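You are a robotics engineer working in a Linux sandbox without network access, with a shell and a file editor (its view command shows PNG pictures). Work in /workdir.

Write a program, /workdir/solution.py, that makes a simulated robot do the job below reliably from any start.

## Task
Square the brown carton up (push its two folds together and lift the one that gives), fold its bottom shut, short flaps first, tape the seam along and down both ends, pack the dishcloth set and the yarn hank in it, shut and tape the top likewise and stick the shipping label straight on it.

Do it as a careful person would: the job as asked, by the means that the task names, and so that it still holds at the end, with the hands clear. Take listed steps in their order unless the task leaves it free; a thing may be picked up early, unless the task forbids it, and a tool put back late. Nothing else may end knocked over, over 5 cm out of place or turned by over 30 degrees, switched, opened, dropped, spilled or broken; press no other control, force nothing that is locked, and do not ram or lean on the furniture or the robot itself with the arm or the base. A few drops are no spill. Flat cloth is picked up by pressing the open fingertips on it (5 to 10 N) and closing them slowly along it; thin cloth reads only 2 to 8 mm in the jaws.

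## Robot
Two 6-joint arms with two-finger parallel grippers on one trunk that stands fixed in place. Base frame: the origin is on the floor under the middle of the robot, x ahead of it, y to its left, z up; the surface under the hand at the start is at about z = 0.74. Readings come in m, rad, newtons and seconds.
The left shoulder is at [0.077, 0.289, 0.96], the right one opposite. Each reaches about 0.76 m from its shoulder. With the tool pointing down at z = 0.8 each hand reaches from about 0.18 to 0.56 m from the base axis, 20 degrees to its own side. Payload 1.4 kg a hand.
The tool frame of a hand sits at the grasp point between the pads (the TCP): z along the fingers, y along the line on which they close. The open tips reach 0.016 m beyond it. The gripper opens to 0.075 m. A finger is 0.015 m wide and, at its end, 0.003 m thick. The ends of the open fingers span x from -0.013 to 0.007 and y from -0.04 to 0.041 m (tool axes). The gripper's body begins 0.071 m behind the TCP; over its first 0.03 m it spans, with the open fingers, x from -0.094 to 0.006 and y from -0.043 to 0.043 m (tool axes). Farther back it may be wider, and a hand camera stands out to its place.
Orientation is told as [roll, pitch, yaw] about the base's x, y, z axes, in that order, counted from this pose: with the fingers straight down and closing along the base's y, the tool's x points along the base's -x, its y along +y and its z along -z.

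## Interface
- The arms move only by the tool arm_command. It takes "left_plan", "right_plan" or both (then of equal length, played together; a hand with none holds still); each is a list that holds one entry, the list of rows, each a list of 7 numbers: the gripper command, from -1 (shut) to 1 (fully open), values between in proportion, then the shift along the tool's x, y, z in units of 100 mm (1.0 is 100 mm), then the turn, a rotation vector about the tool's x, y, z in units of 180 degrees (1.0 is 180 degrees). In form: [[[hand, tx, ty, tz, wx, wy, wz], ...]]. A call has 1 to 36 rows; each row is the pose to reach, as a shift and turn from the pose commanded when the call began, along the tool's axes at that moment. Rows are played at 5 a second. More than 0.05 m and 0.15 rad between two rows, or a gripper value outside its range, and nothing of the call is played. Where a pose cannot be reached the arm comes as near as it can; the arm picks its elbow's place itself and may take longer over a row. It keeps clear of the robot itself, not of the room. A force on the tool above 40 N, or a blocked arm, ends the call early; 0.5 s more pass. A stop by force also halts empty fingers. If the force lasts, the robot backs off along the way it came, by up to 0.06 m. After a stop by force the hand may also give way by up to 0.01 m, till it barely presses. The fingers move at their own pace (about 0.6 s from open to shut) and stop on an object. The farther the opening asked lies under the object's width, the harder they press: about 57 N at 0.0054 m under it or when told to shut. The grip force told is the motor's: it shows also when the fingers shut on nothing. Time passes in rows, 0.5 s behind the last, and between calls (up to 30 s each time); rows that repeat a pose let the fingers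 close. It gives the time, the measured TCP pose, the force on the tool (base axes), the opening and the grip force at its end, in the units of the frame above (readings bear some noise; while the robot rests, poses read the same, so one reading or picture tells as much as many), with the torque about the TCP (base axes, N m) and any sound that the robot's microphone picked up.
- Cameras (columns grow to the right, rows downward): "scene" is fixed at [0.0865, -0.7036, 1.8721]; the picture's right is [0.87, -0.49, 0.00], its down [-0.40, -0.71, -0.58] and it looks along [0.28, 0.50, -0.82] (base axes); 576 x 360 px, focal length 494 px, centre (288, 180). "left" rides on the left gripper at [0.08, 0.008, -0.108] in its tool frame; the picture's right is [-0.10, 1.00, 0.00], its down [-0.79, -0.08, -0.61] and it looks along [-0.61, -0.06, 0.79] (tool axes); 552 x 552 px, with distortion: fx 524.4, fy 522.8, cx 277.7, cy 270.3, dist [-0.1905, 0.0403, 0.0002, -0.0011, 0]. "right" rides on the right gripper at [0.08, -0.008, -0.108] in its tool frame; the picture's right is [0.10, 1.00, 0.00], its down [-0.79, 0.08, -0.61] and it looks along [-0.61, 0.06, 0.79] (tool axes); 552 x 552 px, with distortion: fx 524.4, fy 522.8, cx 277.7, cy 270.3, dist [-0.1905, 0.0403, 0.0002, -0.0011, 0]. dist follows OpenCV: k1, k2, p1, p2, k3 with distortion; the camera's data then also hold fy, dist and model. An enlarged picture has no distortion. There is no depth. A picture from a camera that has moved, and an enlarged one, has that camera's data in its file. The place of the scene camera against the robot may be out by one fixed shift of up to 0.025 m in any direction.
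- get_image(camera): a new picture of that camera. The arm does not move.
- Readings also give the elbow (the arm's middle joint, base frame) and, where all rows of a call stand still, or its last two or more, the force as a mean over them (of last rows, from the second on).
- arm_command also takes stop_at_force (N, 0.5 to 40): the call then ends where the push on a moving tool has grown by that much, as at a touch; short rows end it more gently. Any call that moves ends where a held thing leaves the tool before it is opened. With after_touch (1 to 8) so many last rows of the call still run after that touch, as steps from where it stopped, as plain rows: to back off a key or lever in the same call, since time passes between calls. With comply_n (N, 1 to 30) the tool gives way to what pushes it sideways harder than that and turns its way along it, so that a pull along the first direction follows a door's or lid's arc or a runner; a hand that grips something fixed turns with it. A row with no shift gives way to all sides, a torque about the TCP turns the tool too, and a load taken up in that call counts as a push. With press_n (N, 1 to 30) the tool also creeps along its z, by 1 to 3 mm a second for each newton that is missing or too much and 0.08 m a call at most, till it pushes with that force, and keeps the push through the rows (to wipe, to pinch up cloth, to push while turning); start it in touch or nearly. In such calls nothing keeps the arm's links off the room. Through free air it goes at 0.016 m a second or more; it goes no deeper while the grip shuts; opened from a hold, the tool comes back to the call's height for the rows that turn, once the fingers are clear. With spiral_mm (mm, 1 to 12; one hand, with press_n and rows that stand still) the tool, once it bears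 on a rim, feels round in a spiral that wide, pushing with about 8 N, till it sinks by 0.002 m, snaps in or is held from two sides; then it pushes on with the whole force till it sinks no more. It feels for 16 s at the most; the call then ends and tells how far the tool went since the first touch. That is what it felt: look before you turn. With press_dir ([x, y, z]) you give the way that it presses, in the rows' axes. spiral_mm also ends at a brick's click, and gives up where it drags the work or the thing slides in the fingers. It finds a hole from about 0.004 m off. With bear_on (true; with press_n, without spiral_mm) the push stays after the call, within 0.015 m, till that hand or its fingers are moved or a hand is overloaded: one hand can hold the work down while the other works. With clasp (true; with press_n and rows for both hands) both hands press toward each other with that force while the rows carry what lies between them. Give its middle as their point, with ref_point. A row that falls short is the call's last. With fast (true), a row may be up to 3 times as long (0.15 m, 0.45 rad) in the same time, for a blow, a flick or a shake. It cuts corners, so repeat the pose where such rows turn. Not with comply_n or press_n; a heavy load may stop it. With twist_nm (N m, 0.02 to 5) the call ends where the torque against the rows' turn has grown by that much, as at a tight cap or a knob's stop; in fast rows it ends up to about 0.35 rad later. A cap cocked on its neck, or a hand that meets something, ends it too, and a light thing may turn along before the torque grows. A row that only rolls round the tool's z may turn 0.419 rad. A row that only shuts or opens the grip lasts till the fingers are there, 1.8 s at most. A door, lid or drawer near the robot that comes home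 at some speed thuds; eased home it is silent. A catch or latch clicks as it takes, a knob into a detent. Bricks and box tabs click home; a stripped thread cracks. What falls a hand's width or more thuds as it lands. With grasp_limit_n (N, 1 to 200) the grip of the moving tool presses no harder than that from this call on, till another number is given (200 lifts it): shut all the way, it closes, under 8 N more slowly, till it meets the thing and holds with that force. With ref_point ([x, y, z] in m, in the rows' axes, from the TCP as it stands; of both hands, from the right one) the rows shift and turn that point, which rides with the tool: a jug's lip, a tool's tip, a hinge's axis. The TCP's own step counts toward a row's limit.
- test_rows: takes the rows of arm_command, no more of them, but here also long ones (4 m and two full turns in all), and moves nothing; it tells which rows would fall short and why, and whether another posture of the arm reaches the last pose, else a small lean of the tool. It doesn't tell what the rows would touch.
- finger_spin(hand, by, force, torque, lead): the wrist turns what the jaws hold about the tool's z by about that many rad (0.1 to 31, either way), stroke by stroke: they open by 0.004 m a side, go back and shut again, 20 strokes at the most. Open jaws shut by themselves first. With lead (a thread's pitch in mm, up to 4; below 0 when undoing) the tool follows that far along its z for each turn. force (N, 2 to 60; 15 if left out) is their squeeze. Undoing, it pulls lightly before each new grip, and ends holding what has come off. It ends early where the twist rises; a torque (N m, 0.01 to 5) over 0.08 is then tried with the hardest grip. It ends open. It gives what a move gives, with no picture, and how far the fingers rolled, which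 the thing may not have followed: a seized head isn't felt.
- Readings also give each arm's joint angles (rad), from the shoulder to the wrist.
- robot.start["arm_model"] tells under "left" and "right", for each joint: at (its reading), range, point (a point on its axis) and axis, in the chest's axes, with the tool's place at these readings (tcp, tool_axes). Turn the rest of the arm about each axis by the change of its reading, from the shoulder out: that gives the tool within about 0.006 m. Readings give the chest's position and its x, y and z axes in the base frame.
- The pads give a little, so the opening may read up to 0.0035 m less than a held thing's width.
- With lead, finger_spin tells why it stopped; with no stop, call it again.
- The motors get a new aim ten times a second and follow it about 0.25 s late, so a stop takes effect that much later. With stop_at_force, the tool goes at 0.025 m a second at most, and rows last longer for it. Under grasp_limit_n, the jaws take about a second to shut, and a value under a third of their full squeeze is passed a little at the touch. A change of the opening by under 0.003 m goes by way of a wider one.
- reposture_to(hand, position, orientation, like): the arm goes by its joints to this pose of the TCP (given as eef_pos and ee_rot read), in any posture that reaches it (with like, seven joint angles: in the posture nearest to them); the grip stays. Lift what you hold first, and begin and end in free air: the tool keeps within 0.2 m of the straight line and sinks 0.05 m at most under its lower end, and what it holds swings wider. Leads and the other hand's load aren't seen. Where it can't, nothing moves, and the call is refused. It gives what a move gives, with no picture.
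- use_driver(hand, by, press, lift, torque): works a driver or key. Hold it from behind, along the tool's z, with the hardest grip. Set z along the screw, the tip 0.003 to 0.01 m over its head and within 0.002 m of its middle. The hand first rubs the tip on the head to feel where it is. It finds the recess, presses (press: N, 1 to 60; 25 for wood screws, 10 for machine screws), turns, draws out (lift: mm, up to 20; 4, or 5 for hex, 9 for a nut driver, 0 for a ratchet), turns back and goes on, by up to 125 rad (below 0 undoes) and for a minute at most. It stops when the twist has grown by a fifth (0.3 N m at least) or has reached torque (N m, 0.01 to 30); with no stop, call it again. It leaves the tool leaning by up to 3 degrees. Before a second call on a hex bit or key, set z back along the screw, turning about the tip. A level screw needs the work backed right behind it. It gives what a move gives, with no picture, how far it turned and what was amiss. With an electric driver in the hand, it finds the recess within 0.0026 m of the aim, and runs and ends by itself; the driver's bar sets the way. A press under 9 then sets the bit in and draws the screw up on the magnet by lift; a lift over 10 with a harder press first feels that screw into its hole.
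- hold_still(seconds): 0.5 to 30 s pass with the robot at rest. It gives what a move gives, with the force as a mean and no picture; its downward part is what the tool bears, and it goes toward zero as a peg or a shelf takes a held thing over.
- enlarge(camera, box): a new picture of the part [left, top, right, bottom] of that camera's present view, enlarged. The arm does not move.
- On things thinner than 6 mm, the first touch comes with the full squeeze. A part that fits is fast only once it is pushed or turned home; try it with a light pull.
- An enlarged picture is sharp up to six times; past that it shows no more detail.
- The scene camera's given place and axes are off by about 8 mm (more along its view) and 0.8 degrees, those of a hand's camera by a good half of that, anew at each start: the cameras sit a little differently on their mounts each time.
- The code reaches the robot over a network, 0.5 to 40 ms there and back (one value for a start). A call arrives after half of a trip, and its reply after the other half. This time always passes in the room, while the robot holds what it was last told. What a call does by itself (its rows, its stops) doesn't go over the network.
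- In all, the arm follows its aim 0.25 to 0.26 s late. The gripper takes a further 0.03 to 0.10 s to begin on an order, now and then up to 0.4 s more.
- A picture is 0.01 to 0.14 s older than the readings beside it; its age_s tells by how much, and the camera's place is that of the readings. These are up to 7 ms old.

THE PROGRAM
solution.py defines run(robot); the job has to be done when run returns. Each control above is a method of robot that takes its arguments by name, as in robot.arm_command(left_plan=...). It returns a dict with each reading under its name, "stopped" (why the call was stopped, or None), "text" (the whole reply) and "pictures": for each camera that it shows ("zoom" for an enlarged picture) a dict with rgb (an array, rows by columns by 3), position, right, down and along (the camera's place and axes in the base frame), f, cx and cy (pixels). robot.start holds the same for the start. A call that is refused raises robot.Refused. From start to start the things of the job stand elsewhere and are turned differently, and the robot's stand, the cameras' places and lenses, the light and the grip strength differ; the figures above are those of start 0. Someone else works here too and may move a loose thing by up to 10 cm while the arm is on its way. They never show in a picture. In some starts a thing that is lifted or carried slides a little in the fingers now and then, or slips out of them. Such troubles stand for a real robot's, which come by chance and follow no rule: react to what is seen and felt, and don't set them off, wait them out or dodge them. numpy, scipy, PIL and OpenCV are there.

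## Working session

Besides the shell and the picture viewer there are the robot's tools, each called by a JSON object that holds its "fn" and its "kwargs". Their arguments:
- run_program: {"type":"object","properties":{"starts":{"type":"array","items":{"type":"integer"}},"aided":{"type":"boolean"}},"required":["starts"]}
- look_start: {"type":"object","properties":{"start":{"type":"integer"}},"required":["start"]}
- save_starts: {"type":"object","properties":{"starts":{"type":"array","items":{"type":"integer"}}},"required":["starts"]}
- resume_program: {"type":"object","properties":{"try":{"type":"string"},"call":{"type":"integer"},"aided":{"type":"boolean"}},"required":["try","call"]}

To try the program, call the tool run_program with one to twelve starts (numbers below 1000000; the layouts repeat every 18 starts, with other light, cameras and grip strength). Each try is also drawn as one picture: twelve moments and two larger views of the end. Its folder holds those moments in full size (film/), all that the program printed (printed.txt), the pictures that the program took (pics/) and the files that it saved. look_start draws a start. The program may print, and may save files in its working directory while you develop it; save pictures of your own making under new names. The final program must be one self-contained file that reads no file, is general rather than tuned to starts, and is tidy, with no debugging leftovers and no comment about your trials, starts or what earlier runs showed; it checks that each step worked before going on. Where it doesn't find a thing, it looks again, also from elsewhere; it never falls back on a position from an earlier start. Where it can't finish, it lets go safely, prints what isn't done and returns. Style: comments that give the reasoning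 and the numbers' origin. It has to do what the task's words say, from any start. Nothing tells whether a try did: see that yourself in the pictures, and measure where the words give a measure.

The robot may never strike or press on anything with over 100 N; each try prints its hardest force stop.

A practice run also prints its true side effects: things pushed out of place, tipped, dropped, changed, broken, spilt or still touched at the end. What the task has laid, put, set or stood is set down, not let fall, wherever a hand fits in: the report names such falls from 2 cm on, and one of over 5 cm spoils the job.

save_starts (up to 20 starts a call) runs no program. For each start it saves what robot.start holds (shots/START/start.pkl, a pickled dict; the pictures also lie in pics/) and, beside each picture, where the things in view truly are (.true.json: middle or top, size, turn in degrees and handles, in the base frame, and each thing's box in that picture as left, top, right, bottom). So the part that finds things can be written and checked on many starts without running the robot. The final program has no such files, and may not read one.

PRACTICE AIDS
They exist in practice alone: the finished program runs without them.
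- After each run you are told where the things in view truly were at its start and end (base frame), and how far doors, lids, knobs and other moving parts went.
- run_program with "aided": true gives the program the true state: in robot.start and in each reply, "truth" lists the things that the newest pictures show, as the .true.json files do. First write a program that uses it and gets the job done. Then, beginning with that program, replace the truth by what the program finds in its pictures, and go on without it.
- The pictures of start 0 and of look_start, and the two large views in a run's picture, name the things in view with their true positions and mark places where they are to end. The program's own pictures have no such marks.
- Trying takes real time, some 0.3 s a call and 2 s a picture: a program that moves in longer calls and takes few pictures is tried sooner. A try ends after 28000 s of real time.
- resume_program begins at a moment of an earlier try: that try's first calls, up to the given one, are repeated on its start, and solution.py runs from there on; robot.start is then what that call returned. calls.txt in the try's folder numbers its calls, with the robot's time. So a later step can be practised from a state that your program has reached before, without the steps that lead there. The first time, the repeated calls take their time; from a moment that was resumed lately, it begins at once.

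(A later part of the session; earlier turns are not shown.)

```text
truly, at the start (base frame, m): brown carton middle [0.454, 0.128, 0.742], turned -72.0 degrees; dishcloth set middle [0.473, 0.404, 0.765], turned 110.0 degrees; yarn hank middle [0.633, 0.408, 0.766], turned -98.0 degrees; shipping label middle [0.705, -0.264, 0.815], turned -108.0 degrees; brown carton back bottom flap middle [0.417, -0.042, 0.751], turned to 0.0 degrees (shut 90.0, open 0.0); brown carton right bottom flap middle [0.432, -0.075, 0.744], turned to -0.0 degrees (shut 90.0, open 0.0); brown carton front bottom flap middle [0.37, 0.1, 0.742], turned to 0.0 degrees (shut 90.0, open 0.0); brown carton left bottom flap middle [0.363, 0.134, 0.748], turned to 0.0 degrees (shut 90.0, open 0.0); brown carton back wall middle [0.501, -0.015, 0.751], turned to 178.0 degrees (shut 90.0, open 0.0); brown carton right wall middle [0.512, -0.048, 0.744], turned to 2.0 degrees (shut 90.0, open 0.0); brown carton left wall middle [0.443, 0.161, 0.748], turned to 2.0 degrees (shut 90.0, open 0.0); brown carton back top flap middle [0.586, 0.013, 0.751], turned to 0.0 degrees (shut 90.0, open 0.0); brown carton front top flap middle [0.539, 0.156, 0.742], turned to 0.0 degrees (shut 90.0, open 0.0); brown carton left top flap middle [0.524, 0.188, 0.748], turned to 0.0 degrees (shut 90.0, open 0.0); red tape gun middle [0.469, -0.344, 0.769], turned -63.0 degrees
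truly, at the end (base frame, m): brown carton middle [0.495, -0.011, 0.792], turned -92.0 degrees; shipping label middle [0.399, -0.003, 0.845], turned -3.0 degrees; brown carton left top flap middle [0.42, 0.065, 0.839], turned to 89.9 degrees (shut 90.0, open 0.0); brown carton back top flap middle [0.379, -0.008, 0.843], turned to 90.2 degrees (shut 90.0, open 0.0); brown carton left wall middle [0.422, 0.103, 0.792], turned to 89.7 degrees (shut 90.0, open 0.0); brown carton front top flap middle [0.457, -0.01, 0.843], turned to 90.2 degrees (shut 90.0, open 0.0); brown carton back wall middle [0.341, -0.007, 0.792], turned to 90.3 degrees (shut 90.0, open 0.0); brown carton right top flap middle [0.415, -0.083, 0.839], turned to 89.9 degrees (shut 90.0, open 0.0); brown carton right wall middle [0.414, -0.121, 0.792], turned to 89.7 degrees (shut 90.0, open 0.0)
truly, parts that move: brown carton back bottom flap turns from 90 (shut) to 0 (open) degrees: 0 at the start, 0 to 90.3 on the way, 90 at the end; brown carton right bottom flap turns from 90 (shut) to 0 (open) degrees: -0 at the start, -0 to 108.3 on the way, 89.7 at the end; brown carton front bottom flap turns from 90 (shut) to 0 (open) degrees: 0 at the start, 0 to 90.3 on the way, 90 at the end; brown carton left bottom flap turns from 90 (shut) to 0 (open) degrees: 0 at the start, 0 to 113.3 on the way, 89.7 at the end; brown carton back wall turns from 90 (shut) to 0 (open) degrees: 178 at the start, 45 to 178 on the way, 90.3 at the end; brown carton right wall turns from 90 (shut) to 0 (open) degrees: 2 at the start, 2 to 135 on the way, 89.7 at the end; brown carton left wall turns from 90 (shut) to 0 (open) degrees: 2 at the start, 2 to 135 on the way, 89.7 at the end; brown carton back top flap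 turns from 90 (shut) to 0 (open) degrees: 0 at the start, -1.6 to 90.3 on the way, 90.2 at the end
The carton is packed, taped and labelled.

start 124: the program ran to its end; ended at 1203 s after 499 calls; force stops 0; side effects: none; picture: runs/090_start124/film.png
truly, at the start (base frame, m): brown carton middle [0.321, 0.073, 0.742], turned -84.0 degrees; dishcloth set middle [0.284, 0.302, 0.765], turned 119.0 degrees; brown carton inside top [0.277, 0.069, 0.818], turned -84.0 degrees; yarn hank middle [0.512, 0.186, 0.766], turned 114.0 degrees; shipping label middle [0.522, -0.317, 0.815], turned -94.0 degrees; brown carton back wall middle [0.337, -0.076, 0.751], turned to 178.0 degrees (shut 90.0, open 0.0); brown carton back bottom flap middle [0.248, -0.085, 0.751], turned to 0.0 degrees (shut 90.0, open 0.0); brown carton back top flap middle [0.425, -0.066, 0.751], turned to 0.0 degrees (shut 90.0, open 0.0); brown carton left top flap middle [0.402, 0.117, 0.748], turned to 0.0 degrees (shut 90.0, open 0.0); brown carton left wall middle [0.317, 0.108, 0.748], turned to 2.0 degrees (shut 90.0, open 0.0); brown carton front top flap middle [0.409, 0.083, 0.742], turned to 0.0 degrees (shut 90.0, open 0.0); brown carton front bottom flap middle [0.233, 0.064, 0.742], turned to 0.0 degrees (shut 90.0, open 0.0); brown carton left bottom flap middle [0.233, 0.099, 0.748], turned to 0.0 degrees (shut 90.0, open 0.0); label feeder middle [0.548, -0.318, 0.777], turned -94.0 degrees; pattern card middle [0.738, 0.36, 0.88], turned -90.0 degrees; red tape gun middle [0.346, -0.436, 0.769], turned -80.0 degrees
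truly, at the end (base frame, m): brown carton middle [0.496, -0.023, 0.792], turned -94.0 degrees; shipping label middle [0.401, -0.018, 0.845], turned -4.0 degrees; brown carton left top flap middle [0.424, 0.055, 0.839], turned to 89.9 degrees (shut 90.0, open 0.0); brown carton back top flap middle [0.381, -0.016, 0.843], turned to 90.2 degrees (shut 90.0, open 0.0); brown carton left wall middle [0.426, 0.093, 0.792], turned to 90.0 degrees (shut 90.0, open 0.0); brown carton front top flap middle [0.458, -0.021, 0.843], turned to 90.1 degrees (shut 90.0, open 0.0); brown carton back wall middle [0.342, -0.014, 0.792], turned to 90.0 degrees (shut 90.0, open 0.0); brown carton right top flap middle [0.415, -0.092, 0.839], turned to 89.9 degrees (shut 90.0, open 0.0); red tape gun middle [0.343, -0.438, 0.769], turned -81.0 degrees; brown carton right wall middle [0.412, -0.13, 0.792], turned to 90.0 degrees (shut 90.0, open 0.0)
truly, parts that move: brown carton back wall turns from 90 (shut) to 0 (open) degrees: 178 at the start, 45 to 178 on the way, 90 at the end; brown carton back bottom flap turns from 90 (shut) to 0 (open) degrees: 0 at the start, 0 to 90.3 on the way, 90 at the end; brown carton back top flap turns from 90 (shut) to 0 (open) degrees: 0 at the start, -1.4 to 90.3 on the way, 90.2 at the end; brown carton left top flap turns from 90 (shut) to 0 (open) degrees: 0 at the start, 0 to 116.4 on the way, 89.9 at the end; brown carton left wall turns from 90 (shut) to 0 (open) degrees: 2 at the start, 2 to 135 on the way, 90 at the end; brown carton front top flap turns from 90 (shut) to 0 (open) degrees: 0 at the start, -2.8 to 90.3 on the way, 90.1 at the end; brown carton front bottom flap turns from 90 (shut) to 0 (open) degrees: 0 at the start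, 0 to 90.3 on the way, 90 at the end; brown carton left bottom flap turns from 90 (shut) to 0 (open) degrees: 0 at the start, 0 to 116.9 on the way, 89.7 at the end
The carton is packed, taped and labelled.

start 125: the program ran to its end; ended at 1230 s after 530 calls; force stops 1, the hardest at 40 N; side effects: none; picture: runs/090_start125/film.png
truly, at the start (base frame, m): brown carton middle [0.478, 0.118, 0.742], turned -83.0 degrees; dishcloth set middle [0.352, 0.443, 0.765], turned 96.0 degrees; brown carton inside top [0.433, 0.113, 0.818], turned -83.0 degrees; yarn hank middle [0.535, 0.359, 0.766], turned -34.0 degrees; shipping label middle [0.528, -0.208, 0.815], turned -121.0 degrees; brown carton back bottom flap middle [0.407, -0.041, 0.751], turned to 0.0 degrees (shut 90.0, open 0.0); brown carton right bottom flap middle [0.415, -0.075, 0.744], turned to -0.0 degrees (shut 90.0, open 0.0); brown carton front bottom flap middle [0.389, 0.108, 0.742], turned to 0.0 degrees (shut 90.0, open 0.0); brown carton left bottom flap middle [0.389, 0.143, 0.748], turned to 0.0 degrees (shut 90.0, open 0.0); brown carton back wall middle [0.495, -0.031, 0.751], turned to 178.0 degrees (shut 90.0, open 0.0); brown carton left wall middle [0.474, 0.153, 0.748], turned to 2.0 degrees (shut 90.0, open 0.0); brown carton back top flap middle [0.583, -0.021, 0.751], turned to 0.0 degrees (shut 90.0, open 0.0); brown carton front top flap middle [0.566, 0.128, 0.742], turned to 0.0 degrees (shut 90.0, open 0.0); label feeder middle [0.55, -0.221, 0.777], turned -121.0 degrees; brown carton left top flap middle [0.558, 0.163, 0.748], turned to 0.0 degrees (shut 90.0, open 0.0); red tape gun middle [0.354, -0.331, 0.769], turned -77.0 degrees
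truly, at the end (base frame, m): brown carton middle [0.498, 0.087, 0.792], turned -114.0 degrees; dishcloth set middle [0.387, 0.129, 0.772], turned -114.0 degrees; shipping label middle [0.403, 0.124, 0.845], turned -23.0 degrees; brown carton left top flap middle [0.457, 0.186, 0.839], turned to 89.9 degrees (shut 90.0, open 0.0); brown carton back top flap middle [0.392, 0.134, 0.843], turned to 90.2 degrees (shut 90.0, open 0.0); brown carton front top flap middle [0.463, 0.103, 0.843], turned to 90.1 degrees (shut 90.0, open 0.0); brown carton left wall middle [0.473, 0.221, 0.792], turned to 89.7 degrees (shut 90.0, open 0.0); brown carton back wall middle [0.357, 0.149, 0.792], turned to 90.3 degrees (shut 90.0, open 0.0); brown carton right top flap middle [0.397, 0.051, 0.839], turned to 89.9 degrees (shut 90.0, open 0.0); brown carton right wall middle [0.382, 0.016, 0.792], turned to 89.7 degrees (shut 90.0, open 0.0); red tape gun middle [0.353, -0.339, 0.769], turned -76.0 degrees; label feeder middle [0.55, -0.221, 0.777], turned -121.0 degrees
truly, parts that move: brown carton back bottom flap turns from 90 (shut) to 0 (open) degrees: 0 at the start, 0 to 90.3 on the way, 90 at the end; brown carton right bottom flap turns from 90 (shut) to 0 (open) degrees: -0 at the start, -0 to 113.7 on the way, 89.7 at the end; brown carton front bottom flap turns from 90 (shut) to 0 (open) degrees: 0 at the start, 0 to 90.3 on the way, 90 at the end; brown carton left bottom flap turns from 90 (shut) to 0 (open) degrees: 0 at the start, 0 to 116.3 on the way, 89.7 at the end; brown carton back wall turns from 90 (shut) to 0 (open) degrees: 178 at the start, 45 to 178 on the way, 90.3 at the end; brown carton left wall turns from 90 (shut) to 0 (open) degrees: 2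 at the start, 2 to 135 on the way, 89.7 at the end; brown carton back top flap turns from 90 (shut) to 0 (open) degrees: 0 at the start, -3.2 to 90.3 on the way, 90.2 at the end; brown carton front top flap turns from 90 (shut) to 0 (open) degrees: 0 at the start, -3.3 to 90.3 on the way, 90.1 at the end
Setback: stopped in row 1 (right hand): the held thing left the tool; the commanded pose is now the measured one
The carton is packed, taped and labelled.

start 126: the program ran to its end; ended at 386 s after 220 calls; force stops 0; side effects: none; picture: runs/090_start126/film.png
truly, at the start (base frame, m): brown carton middle [0.488, -0.075, 0.742], turned -70.0 degrees; dishcloth set middle [0.402, 0.171, 0.765], turned -100.0 degrees; brown carton inside top [0.446, -0.09, 0.818], turned -70.0 degrees; yarn hank middle [0.6, 0.201, 0.766], turned -78.0 degrees; shipping label middle [0.603, -0.386, 0.815], turned -78.0 degrees; brown carton back bottom flap middle [0.454, -0.246, 0.751], turned to 0.0 degrees (shut 90.0, open 0.0); brown carton front bottom flap middle [0.404, -0.104, 0.742], turned to 0.0 degrees (shut 90.0, open 0.0); brown carton left bottom flap middle [0.396, -0.07, 0.748], turned to 0.0 degrees (shut 90.0, open 0.0); brown carton right bottom flap middle [0.47, -0.277, 0.744], turned to -0.0 degrees (shut 90.0, open 0.0); brown carton back wall middle [0.538, -0.216, 0.751], turned to 178.0 degrees (shut 90.0, open 0.0); brown carton left wall middle [0.476, -0.042, 0.748], turned to 2.0 degrees (shut 90.0, open 0.0); brown carton back top flap middle [0.622, -0.186, 0.751], turned to 0.0 degrees (shut 90.0, open 0.0); brown carton front top flap middle [0.571, -0.045, 0.742], turned to 0.0 degrees (shut 90.0, open 0.0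); brown carton left top flap middle [0.556, -0.013, 0.748], turned to 0.0 degrees (shut 90.0, open 0.0); label feeder middle [0.629, -0.38, 0.777], turned -78.0 degrees; red tape gun middle [0.419, -0.508, 0.769], turned -74.0 degrees
truly, at the end (base frame, m): brown carton middle [0.417, 0.099, 0.742], turned -86.0 degrees; dishcloth set middle [0.409, 0.464, 0.765], turned -180.0 degrees; yarn hank middle [0.55, 0.403, 0.766], turned -89.0 degrees; shipping label middle [0.603, -0.386, 0.815], turned -78.0 degrees; brown carton left bottom flap middle [0.328, 0.167, 0.81], turned to 0.0 degrees (shut 90.0, open 0.0); brown carton left top flap middle [0.497, 0.178, 0.809], turned to 1.5 degrees (shut 90.0, open 0.0)
truly, parts that move: brown carton back bottom flap turns from 90 (shut) to 0 (open) degrees: 0 at the start, 0 to 0 on the way, 0 at the end; brown carton front bottom flap turns from 90 (shut) to 0 (open) degrees: 0 at the start, 0 to 0.2 on the way, 0.2 at the end; brown carton left bottom flap turns from 90 (shut) to 0 (open) degrees: 0 at the start, 0 to 0 on the way, 0 at the end; brown carton right bottom flap turns from 90 (shut) to 0 (open) degrees: -0 at the start, -0 to -0 on the way, 0 at the end; brown carton back wall turns from 90 (shut) to 0 (open) degrees: 178 at the start, 45 to 178 on the way, 119.8 at the end; brown carton left wall turns from 90 (shut) to 0 (open) degrees: 2 at the start, 2 to 135 on the way, 60.2 at the end; brown carton back top flap turns from 90 (shut) to 0 (open) degrees: 0 at the start, -0.1 to 1.6 on the way, 1.6 at the end; brown carton front top flap turns from 90 (shut) to 0 (open) degrees: 0 at the start, 0 to 0.4 on the way, 0.4 at the end
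Setback: the carton does not look as it should
Setback: the carton does not look as it should
Setback: the carton does not look as it should
Setback: the carton does not look as it should
Setback: the carton does not look as it should
Setback: the carton does not look as it should
Not done: turning it bottom up; folding the bottom's short flaps; folding the bottom's long flaps; taping the bottom; putting the gun back; checking the bottom's tape; laying it on its side; turning it top up; packing the dishcloth set; packing the yarn hank; folding the top's short flaps; folding the top's long flaps; taping the top; putting the gun back; checking the top's tape; laying the label on; pressing the label on

start 127: the program ran to its end; ended at 1092 s after 480 calls; force stops 0; side effects: none; picture: runs/090_start127/film.png
truly, at the start (base frame, m): brown carton middle [0.451, -0.059, 0.742], turned -63.0 degrees; dishcloth set middle [0.435, 0.224, 0.765], turned 95.0 degrees; brown carton inside top [0.411, -0.079, 0.818], turned -63.0 degrees; yarn hank middle [0.662, 0.212, 0.766], turned 168.0 degrees; shipping label middle [0.571, -0.477, 0.815], turned -57.0 degrees; brown carton left bottom flap middle [0.359, -0.067, 0.748], turned to 0.0 degrees (shut 90.0, open 0.0); brown carton front bottom flap middle [0.372, -0.099, 0.742], turned to 0.0 degrees (shut 90.0, open 0.0); brown carton back bottom flap middle [0.441, -0.233, 0.751], turned to 0.0 degrees (shut 90.0, open 0.0); brown carton left wall middle [0.435, -0.027, 0.748], turned to 2.0 degrees (shut 90.0, open 0.0); brown carton back wall middle [0.52, -0.192, 0.751], turned to 178.0 degrees (shut 90.0, open 0.0); brown carton left top flap middle [0.51, 0.012, 0.748], turned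 to 0.0 degrees (shut 90.0, open 0.0); brown carton front top flap middle [0.53, -0.018, 0.742], turned to 0.0 degrees (shut 90.0, open 0.0); brown carton back top flap middle [0.599, -0.151, 0.751], turned to 0.0 degrees (shut 90.0, open 0.0)
truly, at the end (base frame, m): brown carton middle [0.498, -0.024, 0.792], turned -94.0 degrees; shipping label middle [0.403, -0.017, 0.845], turned -5.0 degrees; brown carton right top flap middle [0.416, -0.092, 0.839], turned to 89.8 degrees (shut 90.0, open 0.0); brown carton back top flap middle [0.383, -0.016, 0.843], turned to 90.2 degrees (shut 90.0, open 0.0); brown carton left top flap middle [0.426, 0.055, 0.839], turned to 89.8 degrees (shut 90.0, open 0.0); brown carton front top flap middle [0.46, -0.021, 0.843], turned to 90.1 degrees (shut 90.0, open 0.0); brown carton right wall middle [0.414, -0.13, 0.792], turned to 89.9 degrees (shut 90.0, open 0.0); brown carton back wall middle [0.345, -0.014, 0.792], turned to 90.1 degrees (shut 90.0, open 0.0); brown carton left wall middle [0.429, 0.093, 0.792], turned to 89.9 degrees (shut 90.0, open 0.0)
truly, parts that move: brown carton left bottom flap turns from 90 (shut) to 0 (open) degrees: 0 at the start, 0 to 116.1 on the way, 89.7 at the end; brown carton front bottom flap turns from 90 (shut) to 0 (open) degrees: 0 at the start, -1.5 to 90.3 on the way, 90 at the end; brown carton back bottom flap turns from 90 (shut) to 0 (open) degrees: 0 at the start, 0 to 90.3 on the way, 90 at the end; brown carton left wall turns from 90 (shut) to 0 (open) degrees: 2 at the start, 2 to 135 on the way, 89.9 at the end; brown carton back wall turns from 90 (shut) to 0 (open) degrees: 178 at the start, 45 to 178 on the way, 90.1 at the end; brown carton left top flap turns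 from 90 (shut) to 0 (open) degrees: 0 at the start, 0 to 116.2 on the way, 89.8 at the end; brown carton front top flap turns from 90 (shut) to 0 (open) degrees: 0 at the start, -4.7 to 90.3 on the way, 90.1 at the end; brown carton back top flap turns from 90 (shut) to 0 (open) degrees: 0 at the start, -2 to 90.3 on the way, 90.2 at the end
The carton is packed, taped and labelled.

start 128: the program ran to its end; ended at 1203 s after 524 calls; force stops 0; side effects: none; picture: runs/090_start128/film.png
truly, at the start (base frame, m): brown carton middle [0.295, 0.138, 0.742], turned -72.0 degrees; dishcloth set middle [0.302, 0.361, 0.765], turned -144.0 degrees; brown carton inside top [0.253, 0.124, 0.818], turned -72.0 degrees; yarn hank middle [0.493, 0.282, 0.766], turned -100.0 degrees; shipping label middle [0.472, -0.368, 0.815], turned -78.0 degrees; brown carton back bottom flap middle [0.257, -0.032, 0.751], turned to 0.0 degrees (shut 90.0, open 0.0); brown carton back wall middle [0.341, -0.005, 0.751], turned to 178.0 degrees (shut 90.0, open 0.0); brown carton front bottom flap middle [0.211, 0.11, 0.742], turned to 0.0 degrees (shut 90.0, open 0.0); brown carton back top flap middle [0.426, 0.022, 0.751], turned to 0.0 degrees (shut 90.0, open 0.0); brown carton left top flap middle [0.365, 0.197, 0.748], turned to 0.0 degrees (shut 90.0, open 0.0); brown carton left bottom flap middle [0.204, 0.145, 0.748], turned to 0.0 degrees (shut 90.0, open 0.0); brown carton left wall middle [0.284, 0.171, 0.748], turned to 2.0 degrees (shut 90.0, open 0.0); brown carton front top flap middle [0.38, 0.165, 0.742], turned to 0.0 degrees (shut 90.0, open 0.0); pattern card middle [0.688, 0.41, 0.88], turned -90.0 degrees; carton leaflet middle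 [0.7, -0.049, 0.873], turned -88.0 degrees
truly, at the end (base frame, m): brown carton middle [0.382, 0.038, 0.866], turned -26.0 degrees; dishcloth set middle [0.313, 0.552, 0.765], turned -151.0 degrees; brown carton inside top [0.415, 0.107, 0.911], turned -26.0 degrees; yarn hank middle [0.514, 0.55, 0.766], turned 121.0 degrees; shipping label middle [0.472, -0.368, 0.815], turned -78.0 degrees; red tape gun middle [0.269, -0.429, 0.769], turned -84.0 degrees; brown carton back bottom flap middle [0.432, 0.142, 0.917], turned to 90.3 degrees (shut 90.0, open 0.0); brown carton left bottom flap middle [0.349, 0.139, 0.913], turned to 90.0 degrees (shut 90.0, open 0.0); brown carton back wall middle [0.448, 0.177, 0.866], turned to 89.9 degrees (shut 90.0, open 0.0); brown carton left wall middle [0.314, 0.156, 0.866], turned to 90.1 degrees (shut 90.0, open 0.0); brown carton front bottom flap middle [0.398, 0.072, 0.917], turned to 90.3 degrees (shut 90.0, open 0.0); brown carton right bottom flap middle [0.481, 0.075, 0.913], turned to 90.0 degrees (shut 90.0, open 0.0); brown carton left top flap middle [0.314, 0.156, 0.782], turned to 0.2 degrees (shut 90.0, open 0.0); brown carton right wall middle [0.516, 0.059, 0.866], turned to 90.1 degrees (shut 90.0, open 0.0); label feeder middle [0.498, -0.362, 0.777], turned -78.0 degrees; brown carton front top flap middle [0.382, 0.039, 0.778], turned to 1.7 degrees (shut 90.0, open 0.0)
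truly, parts that move: brown carton back bottom flap turns from 90 (shut) to 0 (open) degrees: 0 at the start, 0 to 90.3 on the way, 90.3 at the end; brown carton back wall turns from 90 (shut) to 0 (open) degrees: 178 at the start, 45 to 178 on the way, 89.9 at the end; brown carton front bottom flap turns from 90 (shut) to 0 (open) degrees: 0 at the start, -1.1 to 90.3 on the way, 90.3 at the end; brown carton back top flap turns from 90 (shut) to 0 (open) degrees: 0 at the start, -4 to 2 on the way, -0.6 at the end; brown carton left top flap turns from 90 (shut) to 0 (open) degrees: 0 at the start, 0 to 0.3 on the way, 0.2 at the end; brown carton left bottom flap turns from 90 (shut) to 0 (open) degrees: 0 at the start, -0.2 to 118.8 on the way, 90 at the end; brown carton left wall turns from 90 (shut) to 0 (open) degrees: 2 at the start, 2 to 135 on the way, 90.1 at the end; brown carton front top flap turns from 90 (shut) to 0 (open) degrees: 0 at the start, -0.2 to 5 on the way, 1.7 at the end
Setback: stopped in row 2 (right hand): the arm was blocked; the commanded pose is now the measured one
Setback: the roller did not meet the carton where it should
Setback: the roller did not meet the carton where it should
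Setback: stopped in row 4 (right hand): the held thing left the tool; the commanded pose is now the measured one
Setback: the roller did not meet the carton where it should
Setback: the gun has turned in the fingers
Setback: the roller did not meet the carton where it should
Not done: taping the bottom; putting the gun back; checking the bottom's tape; laying it on its side; turning it top up; packing the dishcloth set; packing the yarn hank; folding the top's short flaps; folding the top's long flaps; taping the top; putting the gun back; checking the top's tape; laying the label on; pressing the label on

start 129: the program ran to its end; ended at 1135 s after 487 calls; force stops 0; side effects: none; picture: runs/090_start129/film.png
truly, at the start (base frame, m): dishcloth set middle [0.229, 0.252, 0.765], turned -49.0 degrees; brown carton inside top [0.2, -0.019, 0.818], turned -86.0 degrees; yarn hank middle [0.458, 0.224, 0.766], turned -104.0 degrees; shipping label middle [0.435, -0.453, 0.815], turned -80.0 degrees; label feeder middle [0.46, -0.448, 0.777], turned -80.0 degrees; brown carton right top flap middle [0.341, -0.195, 0.744], turned to -0.0 degrees (shut 90.0, open 0.0); brown carton back top flap middle [0.342, -0.16, 0.751], turned to 0.0 degrees (shut 90.0, open 0.0); brown carton left top flap middle [0.327, 0.024, 0.748], turned to 0.0 degrees (shut 90.0, open 0.0); red tape gun middle [0.275, -0.448, 0.769], turned -79.0 degrees; brown carton left wall middle [0.242, 0.019, 0.748], turned to 2.0 degrees (shut 90.0, open 0.0); brown carton front top flap middle [0.333, -0.011, 0.742], turned to 0.0 degrees (shut 90.0, open 0.0); brown carton back wall middle [0.254, -0.166, 0.751], turned to 178.0 degrees (shut 90.0, open 0.0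); brown carton left bottom flap middle [0.157, 0.014, 0.748], turned to 0.0 degrees (shut 90.0, open 0.0); brown carton back bottom flap middle [0.165, -0.171, 0.751], turned to 0.0 degrees (shut 90.0, open 0.0); carton leaflet middle [0.698, -0.094, 0.873], turned -89.0 degrees; pattern card middle [0.688, 0.31, 0.88], turned -90.0 degrees
truly, at the end (base frame, m): brown carton middle [0.506, -0.021, 0.792], turned -92.0 degrees; shipping label middle [0.417, -0.012, 0.845], turned -5.0 degrees; brown carton left top flap middle [0.432, 0.055, 0.839], turned to 89.9 degrees (shut 90.0, open 0.0); brown carton back top flap middle [0.39, -0.017, 0.843], turned to 90.2 degrees (shut 90.0, open 0.0); brown carton left wall middle [0.434, 0.094, 0.792], turned to 89.9 degrees (shut 90.0, open 0.0); brown carton front top flap middle [0.468, -0.02, 0.843], turned to 90.2 degrees (shut 90.0, open 0.0); brown carton right top flap middle [0.426, -0.092, 0.839], turned to 89.9 degrees (shut 90.0, open 0.0); brown carton back wall middle [0.352, -0.015, 0.792], turned to 90.1 degrees (shut 90.0, open 0.0); brown carton right wall middle [0.424, -0.13, 0.792], turned to 89.9 degrees (shut 90.0, open 0.0); label feeder middle [0.46, -0.448, 0.777], turned -80.0 degrees; red tape gun middle [0.288, -0.449, 0.769], turned -79.0 degrees
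truly, parts that move: brown carton right top flap turns from 90 (shut) to 0 (open) degrees: -0 at the start, -0 to 109.6 on the way, 89.9 at the end; brown carton back top flap turns from 90 (shut) to 0 (open) degrees: 0 at the start, -0.7 to 90.3 on the way, 90.2 at the end; brown carton left top flap turns from 90 (shut) to 0 (open) degrees: 0 at the start, 0 to 114.7 on the way, 89.9 at the end; brown carton left wall turns from 90 (shut) to 0 (open) degrees: 2 at the start, 2 to 135 on the way, 89.9 at the end; brown carton front top flap turns from 90 (shut) to 0 (open) degrees: 0 at the start, -3.3 to 90.3 on the way, 90.2 at the end; brown carton back wall turns from 90 (shut) to 0 (open) degrees: 178 at the start, 45 to 178 on the way, 90.1 at the end; brown carton left bottom flap turns from 90 (shut) to 0 (open) degrees: 0 at the start, 0 to 114.1 on the way, 89.7 at the end; brown carton back bottom flap turns from 90 (shut) to 0 (open) degrees: 0 at the start, 0 to 90.3 on the way, 90 at the end
The carton is packed, taped and labelled.

start 130: the program ran to its end; ended at 1477 s after 621 calls; force stops 0; side effects: none; picture: runs/090_start130/film.png
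truly, at the start (base frame, m): brown carton middle [0.463, 0.165, 0.742], turned -90.0 degrees; dishcloth set middle [0.412, 0.483, 0.765], turned -130.0 degrees; brown carton inside top [0.418, 0.165, 0.818], turned -90.0 degrees; yarn hank middle [0.565, 0.487, 0.766], turned -111.0 degrees; shipping label middle [0.588, -0.26, 0.815], turned -90.0 degrees; brown carton back bottom flap middle [0.374, 0.015, 0.751], turned to 0.0 degrees (shut 90.0, open 0.0); brown carton back wall middle [0.463, 0.015, 0.751], turned to 178.0 degrees (shut 90.0, open 0.0); brown carton front bottom flap middle [0.374, 0.165, 0.742], turned to 0.0 degrees (shut 90.0, open 0.0); brown carton left bottom flap middle [0.378, 0.2, 0.748], turned to 0.0 degrees (shut 90.0, open 0.0); brown carton left wall middle [0.463, 0.2, 0.748], turned to 2.0 degrees (shut 90.0, open 0.0); brown carton back top flap middle [0.552, 0.015, 0.751], turned to 0.0 degrees (shut 90.0, open 0.0); red tape gun middle [0.397, -0.284, 0.769], turned -80.0 degrees; brown carton front top flap middle [0.552, 0.165, 0.742], turned to 0.0 degrees (shut 90.0, open 0.0); brown carton left top flap middle [0.548, 0.2, 0.748], turned to 0.0 degrees (shut 90.0, open 0.0)
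truly, at the end (base frame, m): brown carton middle [0.52, 0.016, 0.792], turned -89.0 degrees; shipping label middle [0.417, 0.009, 0.845], turned 1.0 degrees; brown carton left top flap middle [0.442, 0.089, 0.839], turned to 89.9 degrees (shut 90.0, open 0.0); brown carton back top flap middle [0.405, 0.014, 0.843], turned to 90.2 degrees (shut 90.0, open 0.0); brown carton left wall middle [0.441, 0.127, 0.792], turned to 89.8 degrees (shut 90.0, open 0.0); brown carton front top flap middle [0.482, 0.016, 0.843], turned to 90.2 degrees (shut 90.0, open 0.0); brown carton back wall middle [0.366, 0.013, 0.792], turned to 90.2 degrees (shut 90.0, open 0.0); brown carton right top flap middle [0.444, -0.059, 0.839], turned to 89.9 degrees (shut 90.0, open 0.0); red tape gun middle [0.395, -0.286, 0.769], turned -81.0 degrees; brown carton right wall middle [0.445, -0.097, 0.792], turned to 89.8 degrees (shut 90.0, open 0.0)
truly, parts that move: brown carton back bottom flap turns from 90 (shut) to 0 (open) degrees: 0 at the start, 0 to 90.3 on the way, 90 at the end; brown carton back wall turns from 90 (shut) to 0 (open) degrees: 178 at the start, 45 to 178 on the way, 90.2 at the end; brown carton front bottom flap turns from 90 (shut) to 0 (open) degrees: 0 at the start, 0 to 90.3 on the way, 90 at the end; brown carton left bottom flap turns from 90 (shut) to 0 (open) degrees: 0 at the start, 0 to 116.6 on the way, 89.7 at the end; brown carton left wall turns from 90 (shut) to 0 (open) degrees: 2 at the start, 2 to 135 on the way, 89.8 at the end; brown carton back top flap turns from 90 (shut) to 0 (open) degrees: 0 at the start, -3.2 to 90.3 on the way, 90.2 at the end; brown carton front top flap turns from 90 (shut) to 0 (open) degrees: 0 at the start, -4.1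 to 90.3 on the way, 90.2 at the end; brown carton left top flap turns from 90 (shut) to 0 (open) degrees: 0 at the start, 0 to 116.7 on the way, 89.9 at the end
Setback: stopped in row 2 (right hand): the arm was blocked (hand on something outside); the commanded pose is now the measured one
Setback: the tape had a gap, and another strip has been laid
Setback: the tape had a gap, and another strip has been laid
The carton is packed, taped and labelled.

start 131: the program ran to its end; ended at 1041 s after 454 calls; force stops 0; side effects: none; picture: runs/090_start131/film.png
truly, at the start (base frame, m): brown carton middle [0.413, 0.165, 0.742], turned -90.0 degrees; dishcloth set middle [0.332, 0.506, 0.765], turned -108.0 degrees; brown carton inside top [0.368, 0.165, 0.818], turned -90.0 degrees; yarn hank middle [0.62, 0.214, 0.766], turned 124.0 degrees; shipping label middle [0.538, -0.26, 0.815], turned -90.0 degrees; brown carton back bottom flap middle [0.324, 0.015, 0.751], turned to 0.0 degrees (shut 90.0, open 0.0); brown carton back wall middle [0.413, 0.015, 0.751], turned to 178.0 degrees (shut 90.0, open 0.0); brown carton front bottom flap middle [0.324, 0.165, 0.742], turned to 0.0 degrees (shut 90.0, open 0.0); brown carton left bottom flap middle [0.328, 0.2, 0.748], turned to 0.0 degrees (shut 90.0, open 0.0); brown carton left wall middle [0.413, 0.2, 0.748], turned to 2.0 degrees (shut 90.0, open 0.0); brown carton back top flap middle [0.502, 0.015, 0.751], turned to 0.0 degrees (shut 90.0, open 0.0); brown carton left top flap middle [0.498, 0.2, 0.748], turned to 0.0 degrees (shut 90.0, open 0.0); brown carton front top flap middle [0.502, 0.165, 0.742], turned to 0.0 degrees (shut 90.0, open 0.0); red tape gun middle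 [0.347, -0.284, 0.769], turned -80.0 degrees; label feeder middle [0.564, -0.26, 0.777], turned -90.0 degrees
truly, at the end (base frame, m): brown carton middle [0.506, -0.01, 0.792], turned -92.0 degrees; shipping label middle [0.411, -0.01, 0.845], turned -3.0 degrees; brown carton right top flap middle [0.426, -0.08, 0.839], turned to 89.9 degrees (shut 90.0, open 0.0); brown carton right wall middle [0.424, -0.119, 0.792], turned to 89.8 degrees (shut 90.0, open 0.0); brown carton back top flap middle [0.39, -0.005, 0.843], turned to 90.2 degrees (shut 90.0, open 0.0); brown carton front top flap middle [0.467, -0.008, 0.843], turned to 90.1 degrees (shut 90.0, open 0.0); brown carton back wall middle [0.352, -0.004, 0.792], turned to 90.2 degrees (shut 90.0, open 0.0); brown carton left top flap middle [0.432, 0.067, 0.839], turned to 89.9 degrees (shut 90.0, open 0.0); red tape gun middle [0.342, -0.29, 0.769], turned -80.0 degrees; label feeder middle [0.564, -0.26, 0.777], turned -90.0 degrees; brown carton left wall middle [0.433, 0.105, 0.792], turned to 89.8 degrees (shut 90.0, open 0.0)
truly, parts that move: brown carton back bottom flap turns from 90 (shut) to 0 (open) degrees: 0 at the start, 0 to 90.3 on the way, 90 at the end; brown carton back wall turns from 90 (shut) to 0 (open) degrees: 178 at the start, 45 to 178 on the way, 90.2 at the end; brown carton front bottom flap turns from 90 (shut) to 0 (open) degrees: 0 at the start, 0 to 90.3 on the way, 90 at the end; brown carton left bottom flap turns from 90 (shut) to 0 (open) degrees: 0 at the start, 0 to 119.3 on the way, 89.7 at the end; brown carton left wall turns from 90 (shut) to 0 (open) degrees: 2 at the start, 2 to 135 on the way, 89.8 at the end; brown carton back top flap turns from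 90 (shut) to 0 (open) degrees: 0 at the start, -1.7 to 90.3 on the way, 90.2 at the end; brown carton left top flap turns from 90 (shut) to 0 (open) degrees: 0 at the start, 0 to 120.5 on the way, 89.9 at the end; brown carton front top flap turns from 90 (shut) to 0 (open) degrees: 0 at the start, -3.4 to 90.3 on the way, 90.1 at the end
The carton is packed, taped and labelled.
```

```bash
cd /workdir; sed -n 187,250p src/5_bench.py; grep -n "def fold_over" -A40 src/7_carton.py | cut -d- -f2- | sed '/^    def [a-z_]*(self, [a-z]*, /,$d' | head -48; P=runs/090_start126/pics; ls $P/*.png | tail -28 | xargs -n1 basename | tr '\n' ' '; rm -f v/a.png; python3 mont.py v/a.png 4 380 $(ls $P/*.png | tail -24 | head -12)
```

```text
            self.note(name, frame)

    @property
    def carton(self):
        return self.place[FLAT]

    def note_carton(self, frame, shape):
        points = np.vstack(shape)
        self.place[FLAT], self.shape = frame, shape
        self.arms.room[FLAT] = [Block(frame, points.min(0), points.max(0))]

    def carton_view(self, hands=SIDE):
        """The scene camera's picture of the carton, past arms drawn in."""
        points = self.arms.room[FLAT][0].points(4)
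        self.stand_back(points, hands)
        view = self.zoom(points.mean(0), 0.5)
        # What shows within it may be table, packed things or label: that is left out.
        solid = cv2.morphologyEx(np.uint8(view.colour("board") > 0.5), cv2.MORPH_CLOSE, disc(3))
        solid[view.outline(self.carton, self.shape) > view.open] = 1  # behind an arm
        view.open[binary_fill_holes(solid) > solid] = 0
        return view

    def _fit_carton(self, view, shapes, angles=()):
        """Lay the best of some shapes (functions of angles, by name) on the
        carton's picture; returns the overlap, the frame, its name and angles."""
        board, fits = view.colour("board"), []
        # The later guesses are for a carton that has been moved.
        for x, y in ((0, 0), (0.07, 0), (-0.07, 0), (0, 0.07), (0, -0.07)):
            for name, shape_of in shapes.items():
                frame, bent = view.fit(self.carton @ at(x, y), lambda *a: [shape_of(*a)],
                                       [board], angles)
                # Where the picture hardly tells them apart, the noted shape wins.
                noted = np.array_equal(np.vstack(shape_of(*angles)), np.vstack(self.shape))
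                overlap = view.overlap(frame, shape_of(*bent), board) - 0.025 * (not noted)
                fits.append((overlap, frame, name, bent))
            best = max(fits, key=lambda fit: fit[0])
            if best[0] > 0.92:
                break
        dbg('carton', xy(best[1]), *best[2:], 'iou', *['%.3f' % f[0] for f in fits], true()); snap('carton', view, (best[1], shapes[best[2]](*best[3])))  # dev
        return best

    def see_carton(self, *angles, **shapes):
        """Measure where the carton is, in the shape that was last noted or in
        the best of some others; returns that shape's name and its angles."""
        shapes = shapes or {"noted": self.shape.copy}
        overlap, frame, name, bent = self._fit_carton(self.carton_view(), shapes, angles)
        if overlap < 0.8:
            raise Setback("the carton does not look as it should")
        self.note_carton(frame, shapes[name](*bent))
        return name, *bent

    def confirm_carton(self):
        """Look past the hands, which are about to touch the carton, whether it
        has been moved while they were on their way."""
        view = self.carton_view(hands=())
        overlap = view.overlap(self.carton, self.shape, view.colour("board"))
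        dbg('confirm %.2f' % overlap, 'seen %.2f' % view.judge(self.carton, self.shape, view.open)[0])  # dev
        if overlap < 0.88 and view.judge(self.carton, self.shape, view.open)[0] > 0.45:
            better, frame, *_ = self._fit_carton(view, {"noted": self.shape.copy})
            # What the hands hide can mislead: a place where a clear look has
            # not found the carton since is not believed a second time.
            news = min(apart(frame, self.carton), apart(frame, self.suspected)) > 0.012
            if news and better > max(overlap + 0.06, 0.85):
                self.suspected = frame
134:    def fold_over(self, angle):
        """Board springs back by about a third, so the end walls are pushed as
        far past square as they go (135 degrees), and held till they have set."""
        arms, frame = self.arms, self.bench.carton @ at(0, BESIDE, -self.deeper)
        left = self._stop_left_fold(frame)
        lean, = arms.choose(
            RIGHT, product(range(0, 41, 5)),
            lambda lean: [self.astride_right_fold(frame, lean, a, rise=0.02)
                          for a in (angle, 90, 120, 145)],
            0.05, (FLAT, "table", "arm"), lambda lean: lean / 50)
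        right = partial(self.astride_right_fold, frame, lean)
        arms.travel(RIGHT, right(angle, 2 * BESIDE, 0.06), 0.05)
        self.bench.confirm_carton()
        arms.move({LEFT: left(), RIGHT: right(angle, 2 * BESIDE, 0.01)}, {LEFT: (0, 0, -1.5)},
                  speed=0.05)
        arms.move({RIGHT: [right(angle, BESIDE + 0.005), right(angle)]}, speed=0.04)
        arms.move({RIGHT: [right(a) for a in np.linspace(angle, 92, 5)]},
                  {LEFT: along(frame, 0, -3, -1), RIGHT: along(frame, 0, 3, -1)}, speed=0.05)
        arms.move({RIGHT: [right(100), right(110)]}, {RIGHT: along(frame, 0, 3, -6)}, speed=0.05)
        # From here the push goes down into the table, and the left hand is in
        # the wall's way.
        arms.move({LEFT: [left(0.03, 0.01), left(0.11, 0.06)]})
        arms.move({RIGHT: [right(a) for a in (120, 130, 140)]}, {RIGHT: (0, 0, -5)},
                  speed=0.05, dwell=7)
        dbg('140', true())  # dev
        arms.move({RIGHT: [right(a, 0, 0.005) for a in np.linspace(130, 86, 5)]}, speed=0.06)
        arms.move({RIGHT: [right(86, 0.012, 0.02), right(86, 0.03, 0.06)]}, speed=0.08)
        return self._sprung_back(88)

    def _sprung_back(self, angle):
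        self.bench.note_carton(self.bench.carton @ at(y=BESIDE), tube(angle))
        return angle

    # ---- once it is square

113_left.png 115_left.png 118_left.png 120_zoom.png 121_zoom.png 122_zoom.png 123_zoom.png 124_zoom.png 125_zoom.png 127_left.png 128_scene.png 129_scene.png 131_left.png 141_zoom.png 152_zoom.png 162_zoom.png 166_zoom.png 182_zoom.png 186_zoom.png 199_zoom.png 202_left.png 212_left.png 222_zoom.png 227_zoom.png 232_zoom.png 238_zoom.png 243_zoom.png 248_zoom.png 
```

View /workdir/v/a.png

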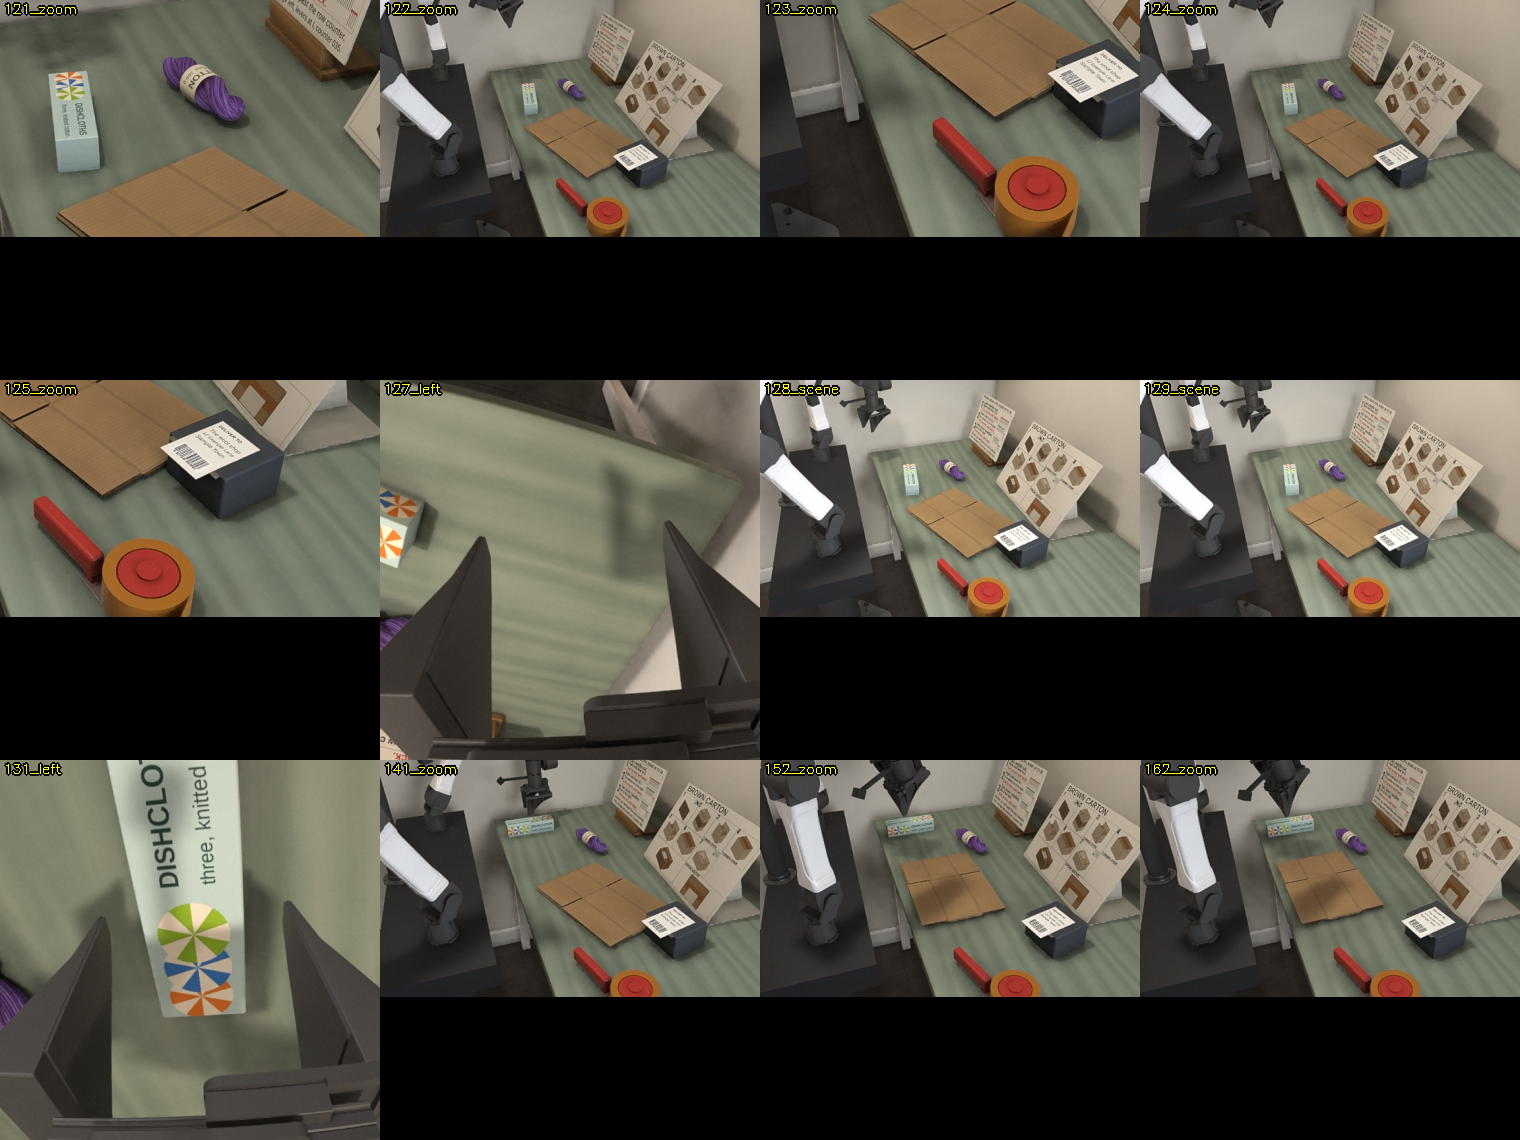

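```bash
cd /workdir && ls runs | tail -15 && ls runs/090_start126/pics | grep png | head -60 && wc -l src/*
```

```text
089_start118
089_start119
089_start120
090_start117
090_start121
090_start122
090_start123
090_start124
090_start125
090_start126
090_start127
090_start128
090_start129
090_start130
090_start131
000_left.png
000_right.png
000_scene.png
003_zoom.png
005_scene.png
006_scene.png
007_zoom.png
008_zoom.png
009_zoom.png
010_zoom.png
015_left.png
019_left.png
022_left.png
026_left.png
031_left.png
035_left.png
039_left.png
042_left.png
046_left.png
049_left.png
062_right.png
065_right.png
069_right.png
072_right.png
076_right.png
080_right.png
084_right.png
087_right.png
091_right.png
094_right.png
105_zoom.png
107_zoom.png
110_left.png
113_left.png
115_left.png
118_left.png
120_zoom.png
121_zoom.png
122_zoom.png
123_zoom.png
124_zoom.png
125_zoom.png
127_left.png
128_scene.png
129_scene.png
131_left.png
141_zoom.png
152_zoom.png
162_zoom.png
166_zoom.png
182_zoom.png
186_zoom.png
199_zoom.png
202_left.png
212_left.png
222_zoom.png
227_zoom.png
232_zoom.png
238_zoom.png
243_zoom.png
   275 src/1_geometry.py
   358 src/2_arms.py
   103 src/3_things.py
   245 src/4_sight.py
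   380 src/5_bench.py
   221 src/6_handling.py
   324 src/7_carton.py
   316 src/8_tape.py
   247 src/9_job.py
   192 src/x0.py
  2661 total
```

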